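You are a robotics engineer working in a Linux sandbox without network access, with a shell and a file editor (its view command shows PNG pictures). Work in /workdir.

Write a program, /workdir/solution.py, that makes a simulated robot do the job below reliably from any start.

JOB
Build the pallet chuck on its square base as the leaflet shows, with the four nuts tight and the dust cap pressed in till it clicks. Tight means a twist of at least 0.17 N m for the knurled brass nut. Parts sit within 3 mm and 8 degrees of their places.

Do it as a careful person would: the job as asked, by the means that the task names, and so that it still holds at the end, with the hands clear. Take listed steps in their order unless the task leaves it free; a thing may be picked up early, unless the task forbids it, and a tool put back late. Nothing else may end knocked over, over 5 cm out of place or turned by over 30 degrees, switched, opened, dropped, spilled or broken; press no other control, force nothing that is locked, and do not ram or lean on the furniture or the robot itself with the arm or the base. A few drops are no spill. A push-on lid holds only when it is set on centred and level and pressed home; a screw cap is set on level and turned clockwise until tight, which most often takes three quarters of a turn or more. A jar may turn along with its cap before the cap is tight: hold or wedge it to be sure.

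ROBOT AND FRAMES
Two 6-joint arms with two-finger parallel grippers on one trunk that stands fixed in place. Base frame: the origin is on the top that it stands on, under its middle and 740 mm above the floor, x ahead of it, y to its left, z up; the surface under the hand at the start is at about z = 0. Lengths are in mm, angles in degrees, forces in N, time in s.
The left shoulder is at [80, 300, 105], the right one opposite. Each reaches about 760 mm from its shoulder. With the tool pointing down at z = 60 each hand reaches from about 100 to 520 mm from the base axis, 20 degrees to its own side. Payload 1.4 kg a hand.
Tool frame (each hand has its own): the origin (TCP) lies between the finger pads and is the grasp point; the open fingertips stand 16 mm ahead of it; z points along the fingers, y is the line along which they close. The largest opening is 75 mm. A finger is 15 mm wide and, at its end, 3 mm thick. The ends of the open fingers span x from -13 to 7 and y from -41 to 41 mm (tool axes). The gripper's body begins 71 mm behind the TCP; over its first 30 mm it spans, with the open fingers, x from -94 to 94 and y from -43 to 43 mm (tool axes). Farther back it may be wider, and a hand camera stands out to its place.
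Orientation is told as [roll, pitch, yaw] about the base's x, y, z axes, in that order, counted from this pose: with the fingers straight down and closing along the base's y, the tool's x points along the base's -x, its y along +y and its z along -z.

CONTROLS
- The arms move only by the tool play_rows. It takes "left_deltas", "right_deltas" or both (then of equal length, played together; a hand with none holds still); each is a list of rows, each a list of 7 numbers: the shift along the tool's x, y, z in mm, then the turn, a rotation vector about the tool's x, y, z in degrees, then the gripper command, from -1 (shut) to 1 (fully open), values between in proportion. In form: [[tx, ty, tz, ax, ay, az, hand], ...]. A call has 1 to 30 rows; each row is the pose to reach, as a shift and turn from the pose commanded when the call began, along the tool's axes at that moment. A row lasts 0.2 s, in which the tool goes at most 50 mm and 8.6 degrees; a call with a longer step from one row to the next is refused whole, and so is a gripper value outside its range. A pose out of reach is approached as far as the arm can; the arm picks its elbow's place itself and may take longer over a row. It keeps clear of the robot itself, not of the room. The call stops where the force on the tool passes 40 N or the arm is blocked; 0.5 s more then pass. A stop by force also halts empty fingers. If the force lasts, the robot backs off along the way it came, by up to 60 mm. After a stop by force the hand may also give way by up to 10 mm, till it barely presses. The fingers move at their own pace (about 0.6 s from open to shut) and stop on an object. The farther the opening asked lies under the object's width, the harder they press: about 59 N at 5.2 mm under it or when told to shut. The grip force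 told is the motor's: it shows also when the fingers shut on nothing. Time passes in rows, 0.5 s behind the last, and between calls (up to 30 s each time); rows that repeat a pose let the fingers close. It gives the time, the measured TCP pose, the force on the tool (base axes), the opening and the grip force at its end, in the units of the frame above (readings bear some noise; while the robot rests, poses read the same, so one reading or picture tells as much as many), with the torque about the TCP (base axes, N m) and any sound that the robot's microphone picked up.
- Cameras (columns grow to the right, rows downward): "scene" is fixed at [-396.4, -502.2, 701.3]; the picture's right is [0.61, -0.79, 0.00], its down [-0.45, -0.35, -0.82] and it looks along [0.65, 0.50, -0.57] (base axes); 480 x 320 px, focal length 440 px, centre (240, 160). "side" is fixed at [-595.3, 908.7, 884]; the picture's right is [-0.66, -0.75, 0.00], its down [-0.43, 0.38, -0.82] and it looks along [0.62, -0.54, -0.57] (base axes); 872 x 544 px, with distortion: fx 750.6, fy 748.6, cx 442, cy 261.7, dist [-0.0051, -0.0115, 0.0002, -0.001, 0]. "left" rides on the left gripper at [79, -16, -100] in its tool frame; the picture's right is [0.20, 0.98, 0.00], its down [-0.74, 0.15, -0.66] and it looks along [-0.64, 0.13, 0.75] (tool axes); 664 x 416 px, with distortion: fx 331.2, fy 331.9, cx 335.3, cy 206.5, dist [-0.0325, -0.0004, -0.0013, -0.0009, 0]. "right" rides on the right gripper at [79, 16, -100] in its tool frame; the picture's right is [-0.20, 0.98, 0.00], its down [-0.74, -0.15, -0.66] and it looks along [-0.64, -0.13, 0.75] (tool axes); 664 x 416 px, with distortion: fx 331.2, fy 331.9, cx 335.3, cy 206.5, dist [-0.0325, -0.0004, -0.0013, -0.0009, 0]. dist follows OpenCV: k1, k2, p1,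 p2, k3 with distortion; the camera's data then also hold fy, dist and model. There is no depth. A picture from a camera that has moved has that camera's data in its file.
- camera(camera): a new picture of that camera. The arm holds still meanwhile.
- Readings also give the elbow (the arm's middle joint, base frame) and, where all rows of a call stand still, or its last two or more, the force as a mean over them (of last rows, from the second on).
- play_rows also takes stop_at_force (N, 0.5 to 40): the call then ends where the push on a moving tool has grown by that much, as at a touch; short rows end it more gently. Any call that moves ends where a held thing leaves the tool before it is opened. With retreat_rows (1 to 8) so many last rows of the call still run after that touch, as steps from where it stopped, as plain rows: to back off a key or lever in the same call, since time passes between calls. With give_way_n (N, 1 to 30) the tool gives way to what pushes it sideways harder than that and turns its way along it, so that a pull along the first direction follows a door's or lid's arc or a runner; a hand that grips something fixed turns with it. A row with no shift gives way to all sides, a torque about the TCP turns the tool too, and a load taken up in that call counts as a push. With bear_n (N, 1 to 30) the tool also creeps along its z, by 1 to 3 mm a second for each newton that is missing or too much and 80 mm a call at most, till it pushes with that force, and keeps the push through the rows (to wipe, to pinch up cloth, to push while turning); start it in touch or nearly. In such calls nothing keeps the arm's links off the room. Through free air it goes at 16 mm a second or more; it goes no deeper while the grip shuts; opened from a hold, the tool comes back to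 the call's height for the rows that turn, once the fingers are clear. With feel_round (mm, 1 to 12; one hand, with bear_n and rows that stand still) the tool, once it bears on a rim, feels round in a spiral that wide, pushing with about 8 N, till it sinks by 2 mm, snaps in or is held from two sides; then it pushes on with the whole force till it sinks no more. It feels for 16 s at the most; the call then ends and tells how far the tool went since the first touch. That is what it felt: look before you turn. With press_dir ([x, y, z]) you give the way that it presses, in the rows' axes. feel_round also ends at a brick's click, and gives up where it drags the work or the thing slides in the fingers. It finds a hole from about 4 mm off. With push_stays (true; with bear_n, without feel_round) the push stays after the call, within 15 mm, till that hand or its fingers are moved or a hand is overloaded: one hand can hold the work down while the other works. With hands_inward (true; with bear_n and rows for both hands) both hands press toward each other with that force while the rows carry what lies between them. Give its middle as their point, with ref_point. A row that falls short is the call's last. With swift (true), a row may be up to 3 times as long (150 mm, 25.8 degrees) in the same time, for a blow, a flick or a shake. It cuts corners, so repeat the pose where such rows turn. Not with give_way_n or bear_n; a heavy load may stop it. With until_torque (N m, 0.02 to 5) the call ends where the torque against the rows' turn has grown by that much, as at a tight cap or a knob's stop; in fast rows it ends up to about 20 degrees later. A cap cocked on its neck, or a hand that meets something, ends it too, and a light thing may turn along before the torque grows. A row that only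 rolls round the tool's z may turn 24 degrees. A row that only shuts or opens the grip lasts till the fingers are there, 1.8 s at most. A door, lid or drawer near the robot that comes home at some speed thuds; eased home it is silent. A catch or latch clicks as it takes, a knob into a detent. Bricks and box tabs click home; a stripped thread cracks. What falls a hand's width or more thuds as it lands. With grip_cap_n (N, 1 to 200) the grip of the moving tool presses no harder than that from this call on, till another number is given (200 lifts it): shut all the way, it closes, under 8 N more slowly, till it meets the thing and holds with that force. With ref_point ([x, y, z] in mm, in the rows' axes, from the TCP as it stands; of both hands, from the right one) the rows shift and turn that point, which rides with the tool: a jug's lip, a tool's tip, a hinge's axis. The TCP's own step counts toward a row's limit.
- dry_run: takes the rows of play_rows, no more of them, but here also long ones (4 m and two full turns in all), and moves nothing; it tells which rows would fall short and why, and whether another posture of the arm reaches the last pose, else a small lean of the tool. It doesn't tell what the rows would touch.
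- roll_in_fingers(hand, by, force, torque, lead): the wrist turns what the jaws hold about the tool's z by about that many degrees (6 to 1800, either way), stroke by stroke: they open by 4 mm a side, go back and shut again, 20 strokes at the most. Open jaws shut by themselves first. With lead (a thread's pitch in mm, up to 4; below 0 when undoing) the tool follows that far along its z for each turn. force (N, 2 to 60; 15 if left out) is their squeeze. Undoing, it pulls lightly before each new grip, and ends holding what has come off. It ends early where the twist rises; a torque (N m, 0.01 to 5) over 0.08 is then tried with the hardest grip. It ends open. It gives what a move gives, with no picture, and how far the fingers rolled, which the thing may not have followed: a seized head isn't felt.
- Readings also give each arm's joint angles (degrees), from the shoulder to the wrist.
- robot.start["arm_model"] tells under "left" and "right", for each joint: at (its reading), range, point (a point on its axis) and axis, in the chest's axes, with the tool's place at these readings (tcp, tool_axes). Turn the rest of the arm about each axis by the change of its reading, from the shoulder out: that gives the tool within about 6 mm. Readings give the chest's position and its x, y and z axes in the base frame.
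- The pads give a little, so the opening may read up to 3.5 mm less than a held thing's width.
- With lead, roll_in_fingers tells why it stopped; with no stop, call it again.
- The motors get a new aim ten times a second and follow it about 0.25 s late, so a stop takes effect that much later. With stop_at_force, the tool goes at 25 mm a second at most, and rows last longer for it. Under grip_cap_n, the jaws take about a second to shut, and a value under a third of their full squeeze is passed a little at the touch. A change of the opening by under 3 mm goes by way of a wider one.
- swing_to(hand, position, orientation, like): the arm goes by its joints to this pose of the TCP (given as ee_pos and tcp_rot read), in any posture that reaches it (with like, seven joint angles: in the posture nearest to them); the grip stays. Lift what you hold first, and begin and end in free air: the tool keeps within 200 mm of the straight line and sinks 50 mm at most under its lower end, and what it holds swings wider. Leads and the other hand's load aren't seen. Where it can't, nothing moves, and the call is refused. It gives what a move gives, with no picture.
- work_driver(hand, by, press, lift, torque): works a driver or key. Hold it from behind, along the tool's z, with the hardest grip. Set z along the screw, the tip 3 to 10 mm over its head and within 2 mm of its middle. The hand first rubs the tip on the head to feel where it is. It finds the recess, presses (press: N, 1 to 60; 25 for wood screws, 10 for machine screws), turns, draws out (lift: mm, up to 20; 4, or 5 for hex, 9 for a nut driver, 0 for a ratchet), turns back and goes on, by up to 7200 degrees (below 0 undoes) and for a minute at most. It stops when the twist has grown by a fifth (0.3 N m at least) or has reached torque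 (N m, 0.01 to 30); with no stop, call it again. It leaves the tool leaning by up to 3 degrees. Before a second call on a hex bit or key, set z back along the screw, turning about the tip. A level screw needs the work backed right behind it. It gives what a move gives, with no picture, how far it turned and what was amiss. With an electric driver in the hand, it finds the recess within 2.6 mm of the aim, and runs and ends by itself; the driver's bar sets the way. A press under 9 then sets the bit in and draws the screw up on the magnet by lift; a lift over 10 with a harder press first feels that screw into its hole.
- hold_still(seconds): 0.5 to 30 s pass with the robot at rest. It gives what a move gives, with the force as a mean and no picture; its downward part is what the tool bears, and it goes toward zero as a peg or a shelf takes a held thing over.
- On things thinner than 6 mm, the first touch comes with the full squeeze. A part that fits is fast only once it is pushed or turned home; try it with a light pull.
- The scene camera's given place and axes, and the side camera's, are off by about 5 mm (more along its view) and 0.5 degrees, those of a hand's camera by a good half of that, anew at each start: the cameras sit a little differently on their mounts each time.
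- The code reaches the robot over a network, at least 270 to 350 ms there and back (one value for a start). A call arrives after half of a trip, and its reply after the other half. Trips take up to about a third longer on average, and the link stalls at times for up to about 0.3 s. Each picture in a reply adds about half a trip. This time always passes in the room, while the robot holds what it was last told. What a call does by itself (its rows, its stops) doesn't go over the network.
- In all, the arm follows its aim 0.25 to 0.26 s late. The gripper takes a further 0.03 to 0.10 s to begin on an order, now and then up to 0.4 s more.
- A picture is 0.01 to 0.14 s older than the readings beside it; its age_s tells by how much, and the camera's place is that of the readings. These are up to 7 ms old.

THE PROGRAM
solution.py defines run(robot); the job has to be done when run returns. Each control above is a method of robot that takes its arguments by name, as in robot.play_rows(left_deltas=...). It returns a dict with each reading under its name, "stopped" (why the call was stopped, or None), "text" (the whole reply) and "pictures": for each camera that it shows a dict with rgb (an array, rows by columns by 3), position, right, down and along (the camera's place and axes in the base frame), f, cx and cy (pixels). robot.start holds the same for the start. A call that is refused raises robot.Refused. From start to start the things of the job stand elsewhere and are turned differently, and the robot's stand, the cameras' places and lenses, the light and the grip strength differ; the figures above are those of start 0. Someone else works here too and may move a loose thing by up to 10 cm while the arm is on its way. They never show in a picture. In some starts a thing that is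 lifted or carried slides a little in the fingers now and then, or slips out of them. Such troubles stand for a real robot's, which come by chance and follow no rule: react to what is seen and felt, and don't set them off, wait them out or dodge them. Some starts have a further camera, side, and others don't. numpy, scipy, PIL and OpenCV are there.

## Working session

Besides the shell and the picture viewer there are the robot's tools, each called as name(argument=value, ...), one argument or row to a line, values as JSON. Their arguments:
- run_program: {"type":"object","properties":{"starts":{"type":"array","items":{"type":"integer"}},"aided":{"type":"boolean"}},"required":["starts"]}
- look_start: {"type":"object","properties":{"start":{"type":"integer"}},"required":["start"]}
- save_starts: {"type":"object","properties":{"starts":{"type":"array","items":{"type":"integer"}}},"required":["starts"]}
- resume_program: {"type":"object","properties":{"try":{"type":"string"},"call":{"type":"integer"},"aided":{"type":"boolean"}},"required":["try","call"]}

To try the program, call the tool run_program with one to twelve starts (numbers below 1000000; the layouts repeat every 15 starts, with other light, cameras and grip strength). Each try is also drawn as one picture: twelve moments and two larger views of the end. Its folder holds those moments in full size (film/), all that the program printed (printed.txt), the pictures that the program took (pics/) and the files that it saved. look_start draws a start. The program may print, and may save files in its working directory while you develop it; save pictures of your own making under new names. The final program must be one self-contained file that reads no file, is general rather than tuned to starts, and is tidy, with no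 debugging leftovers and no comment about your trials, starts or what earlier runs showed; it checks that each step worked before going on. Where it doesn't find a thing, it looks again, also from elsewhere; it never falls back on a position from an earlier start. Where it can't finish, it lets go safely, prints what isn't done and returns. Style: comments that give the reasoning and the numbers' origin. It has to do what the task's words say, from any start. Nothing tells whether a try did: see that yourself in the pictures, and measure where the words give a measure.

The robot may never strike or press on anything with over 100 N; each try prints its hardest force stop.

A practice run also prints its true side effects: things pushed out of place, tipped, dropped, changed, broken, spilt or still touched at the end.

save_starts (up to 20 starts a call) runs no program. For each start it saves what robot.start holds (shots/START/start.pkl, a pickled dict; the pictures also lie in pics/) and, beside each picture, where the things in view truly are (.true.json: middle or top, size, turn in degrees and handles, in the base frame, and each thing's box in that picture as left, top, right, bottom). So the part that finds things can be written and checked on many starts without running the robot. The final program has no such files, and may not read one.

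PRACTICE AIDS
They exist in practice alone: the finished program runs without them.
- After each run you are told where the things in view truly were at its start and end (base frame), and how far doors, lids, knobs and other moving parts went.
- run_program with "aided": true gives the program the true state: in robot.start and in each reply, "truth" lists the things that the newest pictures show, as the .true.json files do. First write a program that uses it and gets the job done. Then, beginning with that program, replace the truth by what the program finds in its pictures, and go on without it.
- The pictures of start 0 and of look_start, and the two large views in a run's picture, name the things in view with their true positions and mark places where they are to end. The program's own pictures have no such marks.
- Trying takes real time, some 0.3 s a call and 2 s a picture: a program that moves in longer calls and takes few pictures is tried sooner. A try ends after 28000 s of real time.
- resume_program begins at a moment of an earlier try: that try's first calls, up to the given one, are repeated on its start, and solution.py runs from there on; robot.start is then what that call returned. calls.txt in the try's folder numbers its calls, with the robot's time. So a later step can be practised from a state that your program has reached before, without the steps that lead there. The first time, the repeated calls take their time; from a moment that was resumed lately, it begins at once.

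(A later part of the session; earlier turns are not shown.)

```bash
cd /workdir; cat src/e_bench.py
```

```text
# --------------------------------------------------------------------------------- bench

# Swing, radius and roll of the left arm's views; with the right arm's mirrored ones they
# cover all that the arms can reach.
SURVEY = [(40, 150, 0), (40, 250, 60), (20, 350, 60), (20, 350, 0), (0, 350, 100),
          (-20, 350, 100), (-70, 300, 0), (-20, 300, -100), (-10, 350, -100)]
PARKED = 25, 190, 0
# The robot's own fixed parts: the camera pole with its foot, and the arms' feet.
FIXTURES = Shape(Prism(1, 0, 75, 48), Prism(1, 0, 600, 30), Prism(1, 120, 600, 60, 0, -45, -45),
                 *(Prism(1, 0, 140, 45, 0, 60, y) for y in (300, -300)))


class Thing:
    """A part at one place, with the fits that saw it there."""

    def __init__(self, kind, pose):
        self.kind, self.pose, self.sightings = kind, pose, []

    @property
    def solid(self):
        return self.kind.shape, self.pose

    def gap(self, pose):
        return norm(self.pose[:2, 3] - pose[:2, 3])

    def note(self, view, fit):
        self.sightings.append((view.shot, inv(view.pose) @ fit.pose, fit.weight))


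def hand_points(arm, opening):
    """Points on the gripper's surface, its camera and its wrist, in the tool frame."""
    outline = np.array([(8.6, 23, -55), (8.3, 6.4, -14), (7.5, 3, 16), (7.5, 0, 16), (-5.4, 0, 16),
                        (-49.6, 1.4, -38), (-49.6, 14, -38), (-5.4, 3, 16)])
    finger = np.vstack([np.linspace(a, b, 2 + int(norm(b - a) / 5))
                        for a, b in zip(outline, outline[1:])])
    palm = [(x, y, z) for x in range(-94, 7, 25) for y in range(-50, 51, 25) for z in (-66, -105)]
    camera = [arm.mount[:3, 3] + (x, y, z) for x, z in ((-15, -5), (12, 14), (32, -8))
              for y in (-22, 0, 22)]
    wrist = [(x, y, z) for x in (-80, -8) for y in (-36, 36) for z in (-170, -250)]
    return np.vstack([*fingers(finger, opening), palm, camera, wrist])


class Bench:
    """The two arms and what they know of the things on the top."""
    CELL, CORNER = 6, np.array([-150, -840, 0])  # of the grid that holds the clutter

    def __init__(self, robot):
        self.arms = Arm(robot, 'left'), Arm(robot, 'right')
        self.base = None
        self.loose = []  # parts that stand on the top
        self.fitted = []  # parts on the base, with their poses in its frame
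        self.landmarks = []  # all things as they once stood, for the arms' calibration
        self.clutter = None  # each grid cell's distance from things that are not parts
        self.bare = None  # where the bare top was seen

    def built(self, without=None):
        return Stack([(BASE.shape, np.eye(4))]
                     + [thing.solid for thing in self.fitted if thing is not without])

    def solids(self, without=None):
        solids = [thing.solid for thing in self.loose if thing is not without]
        return solids + ([(self.built(without), self.base.pose)] if self.base else [])

    def clearance(self, points, without=None):
        """How far each point is from all that stands on the top."""
        gaps = Stack([(FIXTURES, np.eye(4)), *self.solids(without)]).distance(points)
        if self.clutter is not None:
            cells = np.moveaxis(points - self.CORNER, -1, 0) / self.CELL
            gaps = np.minimum(gaps, map_coordinates(self.clutter, cells, order=1, mode='nearest'))
        return gaps

    def travel(self, arm, goal):
        """Up, across and down to a posture, no higher than it takes to pass over all."""
        for other in self.arms:
            if other is not arm and other.aim[0] * other.side < -3:
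                self.park(other)
        self.cross(arm, goal)

    def park(self, arm):
        self.cross(arm, arm.perch(PARKED[0] * arm.side, *PARKED[1:]))

    def cross(self, arm, goal):
        body = hand_points(arm, max(arm.opening, arm.asked))
        if arm.held:
            body = np.vstack([body, apply(arm.held.pose, arm.held.kind.shape.rims[::2, :3])])
        ends, ways = (arm.flaws.tool(arm.aim), arm.flaws.tool(goal)), []
        for z in range(int(min(end[2, 3] for end in ends)), 230, 12):
            up, down = ([arm.eased(shift(z=rise) @ end) for rise in
                         np.arange(z - end[2, 3], 1, -35)[::-1]] for end in ends)
            up, down = ([end] + [q for q in leg if q is not None]
                        for end, leg in ((arm.aim, up), (goal, down)))
            points = np.array([apply(arm.flaws.tool(q), body) for q in
                               [up[-1], *arm.steps([up[-1], down[-1]], 15)]])
            gap = min(self.clearance(points).min(), points[..., 2].min(), 16)
            ways.append((gap - z / 100, gap, up, down))
            if gap == 16:
                break
        _, gap, up, down = max(ways, key=lambda way: way[0])
        if gap < 0:
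            raise Trouble(f'the {arm.name} arm has no clear way')
        if not arm.in_step:
            arm.play(up)
            arm.fall_in_step()
            up = up[-1:]
        # The arm follows a row late, so corners and the end are held for one.
        arm.play(up[1:] + up[1:][-1:] + down[-1:] + down[::-1] + [goal])
        arm.hang_free()

    # ---- finding things

    def calibrate(self, rounds=1, doubt=1.):
        """Fits the arms' flaws and the landmarks' places to all sightings at once."""
        size = len(Flaws.USUAL)
        for _ in range(rounds):
            normal = np.diag(np.tile(Flaws.SPREAD, 2) ** -2)
            slope = normal @ np.concatenate([a.flaws.numbers - Flaws.USUAL for a in self.arms])
            system, moves = np.c_[normal, slope], []
            for thing in self.landmarks:
                own = sum(self.equations(thing, *seen, doubt) for seen in thing.sightings)
                move = np.linalg.solve(own[:3, :3] + 1e-6 * np.eye(3), own[:3, 3:])
                system += own[3:, 3:] - own[3:, :3] @ move  # with the thing's place eliminated
                moves.append(move)
            change = -np.linalg.solve(system[:, :-1], system[:, -1])
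            for arm, own in zip(self.arms, (change[:size], change[size:])):
                arm.flaws = arm.flaws.changed(own)
            for thing, move in zip(self.landmarks, moves):
                x, y, yaw = -move @ np.r_[change, 1]
                thing.pose = thing.pose @ shift(x, y) @ turn(z=yaw)

    def equations(self, thing, shot, seen, weight, doubt):
        """A sighting's normal equations in the thing's x, y and yaw and both arms' flaws."""
        size, pose = len(Flaws.USUAL), shot.pose() @ seen
        yaw = yaw_of(pose) - yaw_of(thing.pose)
        same = turn(z=yaw - (wrap(yaw, thing.kind.period) if thing.kind.period else 0))
        nudges = inv(seen) @ shot.nudges @ seen / .01
        table = np.zeros((6, 2 * size + 4))
        table[:2, :2], table[5, 2] = -same[:2, :2].T, -1
        column = 3 + size * self.arms.index(shot.arm)
        table[:, column:column + size] = np.c_[
            nudges[:, :3, 3], np.degrees(nudges[:, [2, 0, 1], [1, 2, 0]])].T
        table[:, -1] = miss = between(thing.pose @ same, pose)
        # Shiny, rounded edges are found less exactly than the base's and the cover's.
        doubt *= 1 if thing.kind in (BASE, COVER) else 2.5
        noise = doubt * np.array([.45, .45, .45, .12, .12, .12 if thing.kind.period else 99])
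        weight = np.linalg.inv(np.linalg.inv(weight + 1e-4 * np.eye(6)) + np.diag(noise ** 2))
        return table[:, :-1].T @ weight @ table / (1 + miss @ weight @ miss / 9)

    def viewpoint(self, arm, target, roll, z=160):
        """The nearest clear posture with this roll that has the target's surroundings in view."""
        probes = square(60, 30).reshape(-1, 3) + target
        way, options = target - arm.linkage.foot, []
        for radius in range(160, 401 if self.clutter is None else 501, 40):
            for swing in bearing(way) + np.arange(-36, 37, 9):
                q = arm.perch(swing, radius, roll, z)
                if q is not None and abs(swing) < 95:
                    points = apply(inv(arm.flaws.tool(q)), probes)
                    shown = sample(arm.window.open, arm.window.project(points[None])).mean()
                    options.append((shown - norm(points[12] - arm.mount[:3, 3]) / 600, q))
        body = hand_points(arm, 0)
        for _, q in sorted(options, key=lambda option: -option[0]):
            if self.clearance(apply(arm.flaws.tool(q), body)).min() > 30:
                return q
        raise Trouble(f'the {arm.name} arm has no view of {target.round()}')

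    def view_from(self, arm, q):
        arm.asked = 2  # shut fingers hide the least
        self.travel(arm, q)
        return arm.look()

    def sweep(self, aside=0):
        """Pictures of the whole top; aside shifts all views, to see it from elsewhere."""
        return [self.view_from(arm, arm.perch((swing + aside) * arm.side, radius, roll * arm.side))
                for arm in self.arms for swing, radius, roll in SURVEY]

    def spot_base(self, view):
        """Looks for the base with a camera that may be off by 30 mm and 7 degrees."""
        eye = view.pose[:3, 3]
        where = (self.base.pose[:3, 3], 90) if self.base else (eye * [1, 1, 0], 450)
        for spot, _ in view.spots(BASE, *where)[:3]:
            ray = spot + 32 * UP - eye
            poses = [shift(*spot + ray * z / ray[2]) @ turn(z=yaw)
                     for z in (-30, -15, 0, 15, 30) for yaw in range(0, 180, 15)]
            fit = view.search(BASE.shape, poses, square(9, 1.5), (20, 20, 20, 5, 5, 8),
                              tries=4, reaches=(8, 8, 6, 4, 3, 2))
            fit = max((view.fit(BASE.shape, fit.pose @ turn(z=yaw), (20, 20, 20, 5, 5, 8),
                                reaches=(6, 4, 3, 2, 2)) for yaw in (0, 90)),
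                      key=lambda fit: fit.score)  # only the pockets tell these two apart
            if fit.score > .6 and fit.shown > .45:
                if not self.base:
                    self.base = Thing(BASE, upright(fit.pose, 0))
                    self.landmarks.append(self.base)
                self.base.note(view, fit)
                self.calibrate(2, doubt=20)
                self.calibrate(2)
                return

    def survey(self):
        """Finds the base, calibrates the arms on it, and then maps all else."""
        views = []
        for aside in (0, 15, -12):
            for view in self.sweep(aside):
                view.pose = view.shot.pose()
                self.spot_base(view)
                views.append(view)
            if self.base:
                break
        else:
            raise Trouble('the base is nowhere to be seen')
        for arm in self.arms[::-1]:
            for roll in (-90, -30, 30, 90):
                views.append(self.view_from(
                    arm, self.viewpoint(arm, self.base.pose[:3, 3] + 30 * UP, roll * arm.side)))
                self.spot_base(views[-1])
        for _ in range(2):  # the parts found first sharpen the calibration for the second go
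            self.loose, self.landmarks = [], [self.base]
            self.gather(views, KINDS[1:])
            self.calibrate(3)
        self.chart(views)

    def missing(self, kind):
        return kind.count - sum(thing.kind is kind for thing in self.loose + self.fitted)

    def hunt(self, kind, near):
        """Looks for a lost part: round a point first, then all over, each time from elsewhere."""
        arm = min(self.arms, key=lambda arm: norm(near - arm.linkage.foot))
        self.gather([self.view_from(arm, self.viewpoint(arm, near, roll)) for roll in (-70, 0, 70)],
                    [kind], self.solids())
        for aside in (8, -8, 20):
            if self.missing(kind):
                self.gather(self.sweep(aside), [kind], self.solids())

    def gather(self, views, kinds, others=()):
        """Adds the parts of these kinds that are missing and show best in the views."""
        candidates = []
        for view in views:
            view.pose = view.shot.pose()
        for kind in kinds:
            found = [(merit, fit, view) for view in views
                     for merit, fit in view.detect(kind, others)]
            found.sort(key=lambda entry: -entry[0])
            while found:
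                thing, best = Thing(kind, upright(found[0][1].pose, kind.rests)), {}
                for merit, fit, view in found:
                    if thing.gap(fit.pose) < 9 and view not in best:
                        best[view] = merit
                        thing.note(view, fit)
                found = [entry for entry in found if thing.gap(entry[1].pose) >= 9]
                # What only looks like a part seldom does so at one place in several views.
                candidates.append((sum(merit ** 2 for merit in list(best.values())[:3]), thing))
        for merit, thing in sorted(candidates, key=lambda candidate: -candidate[0]):
            if self.missing(thing.kind) and merit > .3 and not any(
                    self.overlap(thing, other) for other in [self.base] + self.loose):
                if others: say('FOUND', thing.kind.name, merit, thing.pose[:2, 3])  # dev
                self.loose.append(thing)
                self.landmarks.append(thing)

    @staticmethod
    def overlap(one, other):
        small, large = sorted((one, other), key=lambda thing: thing.kind.shape.radius)
        middle = apply(inv(large.pose), small.pose[:3, 3]) * [1, 1, 0] + 4 * UP
        # The base's brass air fittings stand out by 13 mm and look like nuts.
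        return large.kind.shape.distance(middle) < .6 * small.kind.shape.radius + (
            8 if large.kind is BASE else 2)

    def chart(self, views):
        """Maps the clutter (trays, leaflets, the neighbour's things): all the space that no
        view saw through to the wood."""
        cells = self.CORNER + self.CELL * np.moveaxis(np.indices((170, 280, 1))[..., 0], 0, -1)
        heights = self.CELL * np.arange(50)
        taken = np.ones((*cells.shape[:2], len(heights)), bool)
        seen = np.zeros(cells.shape[:2], bool)
        for view in views:
            view.pose = view.shot.pose()
            # The opening drops the small brown spots in the leaflet's drawings.
            wood = cv2.morphologyEx(cv2.medianBlur(view.colours['wood'], 5), cv2.MORPH_OPEN,
                                    np.ones((9, 9))) * view.open
            seen |= sample(view.open, view.project(cells)) > .9
            for level, z in enumerate(heights[:16]):
                taken[..., level] &= sample(wood, view.project(cells + (z + 2) * UP)) < .6
        self.bare = ~taken[..., 0]
        ground = taken[..., 0] & seen
        for thing in [self.base] + self.loose:
            near = thing.kind.shape.distance(apply(inv(thing.pose), cells) * [1, 1, 0] + 4 * UP)
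            ground &= near > 14
            self.bare |= (near < 8) & (thing.kind is not SEAL)  # the seal's stand stays
        ground = cv2.morphologyEx(np.uint8(ground), cv2.MORPH_OPEN, np.ones((3, 3)))
        tops = self.CELL * np.logical_and.accumulate(taken, 2).sum(2) * ground
        tops = cv2.morphologyEx(np.float32(tops), cv2.MORPH_CLOSE, np.ones((5, 5)))
        # Nothing here is as high at its edge as farther in; the leaflet leans back by 28.
        tops = np.minimum(tops, 25 + 1.9 * self.CELL * distance_transform_edt(tops))
        self.clutter = np.float32(self.CELL * distance_transform_edt(heights >= tops[..., None]))
```

```bash
cd /workdir; cat src/f_job.py; cat dev/tail.py dev/build.py dev/lib.py dev/show.py; cat tmp/x5.py
```

```text
# ----------------------------------------------------------------------------------- job

TIP = shift(7, 0, 16.5)  # the fingertips' corner on the camera's side, in the tool frame

# A step of the leaflet. seats: the parts' poses on the base. entry: the height at which a
# part first meets what guides it. The fingers close on `width`, `rim` beside the part's axis
# and with their tips `low` above its underside, and they squeeze with `force`.
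Step = namedtuple('Step', 'kind seats entry width rim low force')
STEPS = (
    Step(SEAL, [shift(z=22)], 32, 14.3, 41.7, 0, 30),
    Step(SPRING, [shift(*xy, 22) for xy in POCKETS], 32, 12, 0, 13, 30),
    Step(BARREL, [shift(z=26)], 32, 14.5, 41, 21, 200),
    Step(PISTON, [shift(z=47)], 60, 28, 0, 11, 200),
    Step(CAGE, [shift(z=56.3)], 72, 40, 0, 4, 40),
    Step(COVER, [shift(z=60)], 81, 58, 0, 11, 200),
    Step(NUT, [shift(*xy, 75.6) for xy in STUDS], 81, 22, 0, 2, 30),
    Step(KEY, [turn(z=90 * i) @ shift(45, 0, 63) for i in range(4)], 70, 12, 0, 11, 40),
    Step(CAP, [shift(z=77)], 85, 22, 0, 11, 40))

# take: the tool's pose in the thing's frame. seat: where the thing's frame is to go.
Plan = namedtuple('Plan', 'cost arm thing take width seat')


class Job(Bench):
    """Picks the parts and puts them in their places."""

    @staticmethod
    def holds(step):
        """The ways to hold a part: (tool's pose in the part's frame, width, cost)."""
        for tilt in (0, 8, 16, 24, 32, 38):
            for yaw in range(0, step.kind.period or 1, 90 if step.kind is KEY else 15):
                for rim in {step.rim, -step.rim}:
                    yield (turn(z=yaw) @ shift(tilt / 12 - 7.5, rim, step.low) @ turn(y=-tilt)
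                           @ DOWN @ inv(TIP), 20 if step.kind is KEY and yaw else step.width,
                           (tilt / 12) ** 2)

    def strain(self, arm, tool, rise, body, without):
        """What speaks against a pose of the tool that is come to from above."""
        low, high = (arm.flaws.posture(shift(z=z) @ tool) for z in (0, rise))
        if low is None or high is None:
            return math.inf
        margin = min(arm.linkage.margin(q) for q in (low, high))
        points = apply(tool, body)
        gaps = self.clearance(points, without)
        far = body[:, 2] < -15  # away from the fingertips, the top itself is in the way too
        gaps[far] = np.minimum(gaps, points[:, 2])[far] - 5
        return (max(0, 8 - margin) ** 2 / 4 + max(0, 4 - gaps.min()) ** 2 / 2
                + (low[5] / 90) ** 2 + (norm(tool[:2, 3] - arm.linkage.foot[:2]) / 450) ** 2)

    def plan(self, step, things, seats, rise):
        """The easiest way for one arm to bring one of the things to one of the seats."""
        turns = [turn(z=yaw) for yaw in range(0, 360, step.kind.period or 15)]
        plans = []
        for arm in self.arms:
            for hold, width, cost in self.holds(step):
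                wide, narrow = (hand_points(arm, width + spare) for spare in (14, 3))
                take, thing, same = min(
                    ((self.strain(arm, thing.pose @ same @ hold, 30, wide, thing), thing, same)
                     for thing in things for same in turns), key=first)
                put, seat = min(
                    ((self.strain(arm, self.base.pose @ seat @ alike @ hold, rise, narrow, thing),
                      seat @ alike) for seat in seats for alike in turns), key=first)
                plans.append(Plan(cost + take + put, arm, thing, same @ hold, width,
                                  seat @ inv(same)))
        return min(plans, key=first)

    def pick(self, step, plan):
        arm, thing, kind = plan.arm, plan.thing, step.kind
        others = self.solids(thing)
        above = kind.shape.height - step.low + 4
        arm.asked = min(75, plan.width + 14)
        self.travel(arm, arm.reach(shift(z=above + 12) @ thing.pose @ plan.take))
        for rise, reach, tolerance in ((above, 6, 2), (0, 2, .7)):
            view = arm.look()
            fit = view.tinted(kind).search(
                kind.shape, [upright(thing.pose, kind.rests)], square(reach, .5),
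                (3, 3, .7, .3, .3, 5 if kind.period else .01), others)
            trace('pick', view, [(kind.shape, fit.pose)], fit, between(thing.pose, fit.pose))  # dev
            if fit.score < .35:
                raise Trouble(f'the {kind.name} is not where it was')
            thing.pose = upright(fit.pose, fit.pose[2, 3])
            arm.settle(shift(z=rise) @ thing.pose @ plan.take, tolerance)
        arm.grip(0, step.force)
        say('grip', between(thing.pose @ plan.take, arm.tool), state(arm))  # dev
        if abs(arm.opening - plan.width) > 5:
            raise Trouble(f'the fingers missed the {kind.name}')
        self.loose.remove(thing)
        arm.held = Thing(kind, inv(plan.take))
        arm.held.pose[::2, 3] = (inv(arm.tool) @ thing.pose)[::2, 3]  # the pads centre it in y
        arm.line(shift(z=30) @ arm.tool, 10)
        arm.hang_free()
        self.see_held(arm, arm.look(), fresh=True)

    def see_held(self, arm, view, fresh=False):
        """Finds how the part lies in the fingers. As they shut it may roll along the pads;
        later it may slide down between them, and turn about their line."""
        kind, part = arm.held.kind, arm.tool @ arm.held.pose
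        pivot = arm.tool @ shift(z=10)
        pivot = pivot @ turn(y=bearing((part[:3, 2] @ pivot[:3, :3])[[2, 0]])) @ DOWN
        shape = Stack([(kind.shape, inv(pivot) @ part)])
        others = [(Hull(finger), arm.tool) for finger in
                  fingers(np.vstack([FINGER, FINGER_ROOT]), arm.opening)]
        others.append((self.built(), self.base.pose))
        seen = view.unblocked().tinted(kind)
        lean = .3 if kind.shape.radius < 15 else 1.5
        xs, zs = (np.arange(-5, 5.1, .4), [0]) if fresh else ([-1, 0, 1], np.arange(-12, 6, .5))
        still = seen.fit(shape, pivot, (.5, .15, .2, lean, 1, lean), others, reaches=(3, 2, 2))
        moved = seen.search(shape, [pivot @ turn(y=angle) for angle in (0, -4, 4, -8, 8)][:1 if kind is SPRING else 5],
                            np.array([x * pivot[:3, 0] + z * UP for x in xs for z in zs]),
                            (1, .15, .3 if fresh else 2, lean, 2, lean), others, tries=3)
        fit = moved if moved.score > still.score + (0 if fresh else .07) else still
        trace('held', view, [(shape, fit.pose)], fit, still.score, between(pivot, fit.pose))  # dev
        arm.held.pose = inv(arm.tool) @ fit.pose @ shape[0][1]

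    def see_base(self, arm, view):
        others = [(arm.held.kind.shape, arm.tool @ arm.held.pose)] if arm.held else []
        built = self.built()
        fit = view.search(built, [upright(self.base.pose, 0)], square(4, .5),
                          (3, 3, 2, .3, .3, 2), others)
        trace('base', view, [(built, fit.pose)] + others, fit, between(self.base.pose, fit.pose))  # dev
        if fit.score > .4 and fit.shown > .15:
            self.base.pose = fit.pose

    def observe(self, arm):
        view = arm.look()
        if arm.held:
            self.see_held(arm, view)
        self.see_base(arm, view)
        return view

    def over(self, arm, seat, z):
        """The tool's pose that has the held part over its seat, at a height on the base."""
        return self.base.pose @ shift(z=z - seat[2, 3]) @ seat @ inv(arm.held.pose)

    def height(self, arm):
        return (inv(self.base.pose) @ arm.tool @ arm.held.pose)[2, 3]

    def approach(self, step, arm, seat):
        if step.kind is COVER:  # held over the base, the cover hides all of it
            pose = self.over(arm, seat, 105)
            self.travel(arm, arm.eased(pose @ shift(0, 110 * arm.side, 0)))
            self.observe(arm)
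        high = 91 if step.rim else step.entry + 12
        self.travel(arm, arm.reach(self.over(arm, seat, high)) + arm.hang)
        self.observe(arm)
        if step.rim:
            arm.settle(self.over(arm, seat, high - 3), 2)
            arm.settle(self.over(arm, seat, 52), 1)
        arm.settle(self.over(arm, seat, step.entry + 6), 1)

    def sink(self, arm, seat, bottom):
        """Lowers the held part, rubbing where it stops too high; tells if it got down."""
        rubs = [4, 7]
        while self.height(arm) > bottom + .5:
            before = self.height(arm)
            arm.line(self.over(arm, seat, max(before - 4, bottom - 1.5)), 3)
            say('down', self.height(arm), offset(self, arm, seat), state(arm))  # dev
            if before - self.height(arm) < .5:
                if before < bottom + 2 or not rubs:
                    break
                arm.rub(self.over(arm, seat, before - 2.5), rubs.pop(0))
                say('rub', self.height(arm), offset(self, arm, seat), state(arm))  # dev
        return self.height(arm) < bottom + 2

    def insert(self, step, plan):
        arm, seat = plan.arm, plan.seat
        self.approach(step, arm, seat)
        bottom = {SEAL: step.entry, CAP: step.entry - 4}.get(step.kind, seat[2, 3])
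        for _ in range(5):
            self.observe(arm)
            arm.settle(self.over(arm, seat, step.entry + 2.5), .4)
            say('above', self.height(arm), offset(self, arm, seat), state(arm))  # dev
            if self.sink(arm, seat, bottom):
                break
            arm.line(self.over(arm, seat, step.entry + 6))
        else:
            raise Trouble(f'the {step.kind.name} does not go in')

    def release(self, arm, width):
        arm.hang = np.zeros(6)
        arm.play([arm.q])
        arm.grip(width + 4)
        arm.held = None
        arm.line(shift(z=25) @ arm.tool, 8)

    def confirm(self, step, arm, seat):
        self.fitted.append(Thing(step.kind, seat))
        view = self.observe(arm)
        fit = view.tinted(step.kind).fit(step.kind.shape, self.base.pose @ seat, (1, 1, 3, 3, 3, 3), self.solids(self.fitted[-1]))
        trace('done', view, [(step.kind.shape, fit.pose)], fit, between(self.base.pose @ seat, fit.pose))  # dev

    def stroke(self, nut):
        """The longest clockwise stroke round a nut: the arm, and its tool's poses on the nut."""
        strokes = []
        for arm in self.arms:
            body, pose = hand_points(arm, 36), self.base.pose @ upright(nut.pose, 70)
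            ahead = bearing(pose[:3, 3] - arm.linkage.foot) - yaw_of(pose)
            for hold, _, cost in self.holds(STEPS[6]):
                takes = []
                for yaw in range(120, -121, -12):
                    take = turn(z=ahead + yaw) @ hold
                    takes = takes + [take] if self.strain(arm, pose @ take, 26, body, nut) < 8 else []
                    strokes.append((cost - len(takes), arm, takes))
        return min(strokes, key=first)[1:]

    def see_nut(self, arm, nut):
        """Measures how high a nut is on its stud."""
        view = self.observe(arm)
        fit = view.search(NUT.shape, [self.base.pose @ upright(nut.pose, 69)],
                          np.arange(0, 9, .4)[:, None] * UP, (.1, .1, 3, .3, .3, .01), self.solids(nut))
        nut.pose = upright(nut.pose, (inv(self.base.pose) @ fit.pose)[2, 3])
        trace('nut', view, [(NUT.shape, fit.pose)], fit, nut.pose[2, 3], arm.robot.time)  # dev

    def reach_nut(self, nut):
        arm, takes = self.stroke(nut)
        say('STROKE', arm.name, len(takes), 180 - tilt_of(takes[0]))  # dev
        arm.asked, arm.force = 36, 200
        self.travel(arm, arm.reach(shift(z=20) @ self.base.pose @ nut.pose @ takes[0]))
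        self.see_nut(arm, nut)
        arm.settle(self.base.pose @ nut.pose @ takes[0], 1.2)
        return arm, takes

    def run_down(self, nut):
        arm, takes = self.reach_nut(nut)
        for count in range(1, 60):
            left = round((nut.pose[2, 3] - 70.2) * 30)
            if left < 4:
                break
            some = takes[:left + 1]
            way = [arm.reach(shift(z=-2) @ self.base.pose @ nut.pose @ take) for take in some[:-1:2] + some[-1:]]
            arm.asked, arm.force = 0, 20
            arm.play(way + way[-1:], swift=True)
            say('stroke', np.array(arm.reply[arm.name + '_moment']) * 100, state(arm), arm.robot.time)  # dev
            nut.pose = shift(z=-(len(some) - 1) / 30) @ nut.pose
            way = [arm.reach(self.base.pose @ nut.pose @ take) for take in some[:-1:2]]
            arm.asked, arm.force = 36, 200
            arm.play([arm.aim] + way[::-1], swift=True)
            if count % 3 == 0 or nut.pose[2, 3] < 70.4:
                self.see_nut(arm, nut)
        arm.line(shift(z=22) @ arm.tool)

    def tighten(self, nut, force=20, torque=.3):
        arm, takes = self.reach_nut(nut)
        arm.grip(0, force)
        for i, take in enumerate(takes[1:]):
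            arm.play([arm.reach(self.base.pose @ nut.pose @ take)])
            say('twist', force, i, np.array(arm.reply[arm.name + '_moment']) * 100, (arm.q - arm.aim)[5], state(arm))  # dev
            if arm.reply[arm.name + '_moment'][2] > torque:
                break
        arm.play([arm.q])
        arm.grip(36)
        arm.line(shift(z=22) @ arm.tool)

    def next_plan(self, step):
        seats = [seat for seat in step.seats if not any(
            thing.kind is step.kind and thing.gap(seat) < 5 for thing in self.fitted)]
        if not seats:
            return None
        checkpoint(self)  # dev
        things = [thing for thing in self.loose if thing.kind is step.kind]
        plan = self.plan(step, things, seats, (91 if step.rim else step.entry + 12) - seats[0][2, 3])
        say('PLAN', step.kind.name, plan.cost, plan.arm.name, plan.thing.pose[:2, 3], 180 - tilt_of(plan.take), plan.width)  # dev
        return plan

    def build(self):
        for step in STEPS[:6]:
            while plan := self.next_plan(step):
                self.pick(step, plan)
                self.insert(step, plan)
                self.release(plan.arm, plan.width)
                self.confirm(step, plan.arm, plan.seat)
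        checkpoint(self)  # dev


def run(robot):
    job = Job(robot)
    job.survey()
    job.build()


# ---- development hooks
import pickle, os, time, traceback, io, sys
np.set_printoptions(suppress=True, precision=1, linewidth=200, legacy='1.25')
_T0 = time.time(); _N = [0, 0]; _LOG = open('log.txt', 'w'); _R = []
def say(*a):
    print(f'{_N[0]}', *[f'{x:.2f}' if isinstance(x, (float, np.floating)) else ' '.join(str(x).split()) if isinstance(x, np.ndarray) else x for x in a], file=_LOG, flush=True)
def state(arm):
    lag = (arm.linkage.forward(arm.q) - arm.linkage.forward(arm.aim))[:3, 3]
    return ' '.join(f'lag{lag} F{np.array(arm.reply[arm.name + "_wrist_force"]).round()} w{arm.opening}'.split())
def offset(job, arm, seat):
    return (DOWN[:3, :3] @ arm.tool[:3, :3].T @ ((arm.tool @ arm.held.pose - job.base.pose @ shift(z=job.height(arm) - seat[2, 3]) @ seat)[:3, 3]))[:2]
def trace(tag, v, items, fit=None, *more):
    say(tag, *((fit.score, fit.shown) if fit else ()), *more)
    _N[1] += 1
    os.makedirs('tr', exist_ok=True)
    v2 = dict(pose=v.pose, focal=v.focal, centre=v.centre, distortion=v.distortion, open=np.packbits(v.open > .5), png=cv2.imencode('.png', v.rgb)[1] if getattr(v, 'saved', None) is None else v.saved)
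    name = f'tr/{_N[0]:04d}_{_N[1]:04d}_{tag}.pkl'
    if getattr(v, 'saved', None) is None: v.saved = name
    arm = v.shot.arm
    _dump((v2, items, dict(arm=arm.name, tool=arm.tool, opening=arm.opening, wood=arm.window.wood)), name)
class _P(pickle.Pickler):
    def persistent_id(self, o):
        if isinstance(o, _Proxy): return 'robot'
        if isinstance(o, type) and globals().get(o.__name__) is o and o.__module__ == __name__: return 'c' + o.__name__
        for i, k in enumerate(KINDS):
            if o is k: return f'k{i}'
            if o is k.shape: return f's{i}'
class _U(pickle.Unpickler):
    def persistent_load(self, p):
        return _R[0] if p == 'robot' else globals()[p[1:]] if p[0] == 'c' else KINDS[int(p[1:])] if p[0] == 'k' else KINDS[int(p[1:])].shape
def _dump(o, name):
    with open(name, 'wb') as f: _P(f).dump(o)
def checkpoint(job):
    for a in job.arms:
        for k in ('rgb', 'light', 'grain', 'colours'): a.window.__dict__.pop(k, None)
    c = job.clutter; job.clutter = np.uint8((c == 0).sum(2))
    _dump(job, f'state_{_N[0]}.pkl'); job.clutter = c
    say('CHECKPOINT real', round(time.time() - _T0), 'sim', round(_R[0].time))
class _Proxy:
    def __init__(self, r): self.r = r; self.start = r.start; self.Refused = r.Refused; self.time = 0; self.txt = open('texts.txt', 'w')
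    def __getattr__(self, k):
        def call(**kw):
            try: rep = getattr(self.r, k)(**kw)
            except self.Refused as e:
                say('REFUSED', k, e); raise
            _N[0] += 1; self.time = rep.get('time', self.time)
            extra = [l for l in rep['text'].split('\n') if not l.startswith(('left_', 'right_', 'chest', 'time'))]
            print(_N[0], k, {a: b for a, b in kw.items() if 'deltas' not in a}, extra, file=self.txt, flush=True)
            if rep.get('stopped') or 'sound' in rep['text']: say('  !!', k, extra)
            return rep
        return call
_run = run
def run(robot):
    robot = _Proxy(robot); _R.append(robot)
    try:
        if RESUME:
            job = _U(io.BytesIO(__import__('zlib').decompress(__import__('base64').b64decode(RESUME[1])))).load(); _N[0] = RESUME[0]
            job.clutter = np.float32(job.CELL * distance_transform_edt(np.arange(50) >= job.clutter[..., None]))
            (globals().get('experiment') or Job.build)(job)
        elif 'experiment' in globals():
            job = Job(robot); job.survey(); checkpoint(job); experiment(job)
        else: _run(robot)
    except Exception:
        say(traceback.format_exc()); print(traceback.format_exc()[-300:])
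    say('END real', round(time.time() - _T0), 'sim', round(robot.time))
"""python dev/build.py [final] [exp=FILE] [resume=runs/X/state_N.pkl]"""
import sys,glob,zlib,base64,re
a=dict((x.split('=')+[1])[:2] for x in sys.argv[1:])
s='\n\n\n'.join(open(f).read().strip('\n') for f in sorted(glob.glob('/workdir/src/*.py')))+'\n'
if 'final' in a: s=''.join(l for l in s.splitlines(True) if not l.rstrip().endswith('# dev'))
else:
    s+=open('/workdir/dev/tail.py').read()
    s+='RESUME = '+(repr((int(re.findall(r'state_(\d+)',a['resume'])[0]),base64.b64encode(zlib.compress(open(a['resume'],'rb').read())))) if 'resume' in a else 'None')+'\n'
    if 'exp' in a: s+=open(a['exp']).read()
compile(s,'solution.py','exec');open('/workdir/solution.py','w').write(s);print(len(s.splitlines()),'lines',len(s),'bytes')
import pickle,glob,sys,time,os
sys.path.insert(0,'/workdir/dev')
from mont import mont
for _f in sorted(glob.glob('/workdir/src/*.py')): exec(compile(open(_f).read(),_f,'exec'))
np.set_printoptions(suppress=True,precision=2,linewidth=200,legacy='1.25')
def readpose(r,h):
    T=shift(*r[h+'_ee_pos']);T[:3,:3]=Rotation.from_euler('xyz',r[h+'_tcp_rot'],degrees=True).as_matrix();return T@DOWN
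def campose(p):
    T=shift(*p['position']);T[:3,:3]=Rotation.from_matrix(np.array([p['right'],p['down'],p['along']]).T).as_matrix();return T
def draw(v,items,scale=2,crop=None,mask=False,flip=True):
    im=v.rgb.copy()
    if mask: im[v.open<.5]=im[v.open<.5]//2+np.uint8([0,0,90])
    im=cv2.resize(im,None,fx=scale,fy=scale,interpolation=cv2.INTER_CUBIC);U=[]
    for k,(sh,T) in enumerate(items):
        rows=v.edges(sh,T)[0];uv=(v.project(apply(T,rows[:,:3]))+.5)*scale-.5
        for u in uv: cv2.circle(im,(int(round(u[0])),int(round(u[1]))),1 if scale>2 else 0,[(0,255,0),(255,0,255),(0,255,255)][k%3],-1)
    if crop:
        sh,T=items[0];c=(v.project(apply(T,[0,0,sh.height/2]))*scale).astype(int)
        x=np.clip(c[0]-crop//2,0,im.shape[1]-crop);y=np.clip(c[1]-crop//2,0,im.shape[0]-crop);im=im[y:y+crop,x:x+crop]
    return im[::-1,::-1]
def truthposes(st,log=()):
    out=[]
    for t in st['truth']+[t for l in log for t in l['c'].get('truth',[])]:
        k=[k for k in KINDS if k.name in t['name']]
        if not k: continue
        k=k[0];T=shift(*t['centre'][:2],k.rests)@turn(z=t['yaw'])@shift(0,6.5*(k is BASE))
        if not any(k is k2 and norm(T[:2,3]-T2[:2,3])<5 for k2,T2 in out): out.append((k,T))
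    return out
class _U(pickle.Unpickler):
    def persistent_load(self, p):
        return None if p == 'robot' else globals()[p[1:]] if p[0] == 'c' else KINDS[int(p[1:])] if p[0] == 'k' else KINDS[int(p[1:])].shape
def load(f): return _U(open(f,'rb')).load()
def loadjob(f):
    job=load(f);job.clutter=np.float32(job.CELL*distance_transform_edt(np.arange(50)>=job.clutter[...,None]));return job
def loadtr(f):
    d,items,m=load(f);png=d['png']
    if isinstance(png,str): png=load(os.path.join(os.path.dirname(os.path.dirname(f)),png))[0]['png']
    v=View(dict(rgb=cv2.imdecode(png,1),f=d['focal'][0],fy=d['focal'][1],cx=d['centre'][0]+.5,cy=d['centre'][1]+.5,dist=d['distortion']),d['pose'],m['wood'])
    v.open=np.float32(np.unpackbits(d['open']).reshape(v.open.shape));return v,items,m
def say(*a): print(*a)
def trace(tag,v,items,fit=None,*more): print(tag,*(np.round([fit.score,fit.shown],2) if fit else ()),*more)
def state(a): return ''
def checkpoint(j): pass
"""python dev/show.py RUN pattern... [s=scale c=crop n=cols raw=1]"""
exec(open('/workdir/dev/lib.py').read())
if os.path.exists("/workdir/tmp/m.png"): os.remove("/workdir/tmp/m.png")
a=dict(x.split('=') for x in sys.argv[2:] if '=' in x);pats=[x for x in sys.argv[2:] if '=' not in x]
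fs=[f for p in pats for f in sorted(glob.glob(f'/workdir/runs/{sys.argv[1]}/tr/{p}*.pkl'))]
ims=[];L=[]
for f in fs:
    v,items,m=loadtr(f);sc=float(a.get('s',2));c=int(a.get('c',0))
    im=cv2.resize(v.rgb,None,fx=sc,fy=sc,interpolation=cv2.INTER_CUBIC);cen=np.array([332,208])*sc
    for k,(sh,T) in enumerate(items):
        rows=v.edges(sh,T,[it for j,it in enumerate(items) if j!=k])[0]
        if not len(rows): continue
        uv=(v.project(apply(T,rows[:,:3]))+.5)*sc-.5
        if k==0: cen=(uv.max(0)+uv.min(0))/2
        if 'raw' not in a:
            for u in uv: cv2.circle(im,(int(round(u[0])),int(round(u[1]))),1 if sc>2 else 0,[(0,255,0),(255,0,255),(0,255,255)][k%3],-1)
    if 'tip' in a: cen=v.project(apply(m['tool'],[0,0,15]))*sc
    if c:
        x=int(np.clip(cen[0]-c//2,0,im.shape[1]-c));y=int(np.clip(cen[1]-c//2,0,im.shape[0]-c));im=im[y:y+c,x:x+c]
    ims.append(im[::-1,::-1]);L.append(f.split('/')[-3].split('start')[1]+':'+os.path.basename(f)[:-4])
mont(ims,int(a.get('n',4)),labels=L);print(len(ims))
def experiment(job):
    def do(step):
        while plan := job.next_plan(step):
            try: job.pick(step, plan)
            except Trouble as t: say(t); job.loose.remove(plan.thing); job.hunt(step.kind, plan.thing.pose[:3, 3]); continue
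            job.insert(step, plan)
            if step.kind is CAP:
                arm = plan.arm
                for k in range(12):
                    arm.hang_free(); arm.line(job.over(arm, plan.seat, job.height(arm) - 3), 3)
                    say('press', job.height(arm), offset(job, arm, plan.seat), state(arm), {k: v for k, v in arm.reply.items() if 'sound' in k or 'hear' in k})
                    if arm.reply[arm.name + '_wrist_force'][2] > 28: break
            job.release(plan.arm, plan.width); job.confirm(step, plan.arm, plan.seat)
    do(STEPS[6]); checkpoint(job)
    nuts = [t for t in job.fitted if t.kind is NUT]; nuts.sort(key=lambda t: t.pose[0, 3] * t.pose[1, 3])
    for nut in nuts: job.run_down(nut); checkpoint(job)
    for nut in nuts * 2:
        try: job.tighten(nut)
        except Trouble as t: say(t); [a.grip(40) for a in job.arms]
    do(STEPS[7]); do(STEPS[8]); checkpoint(job)
```

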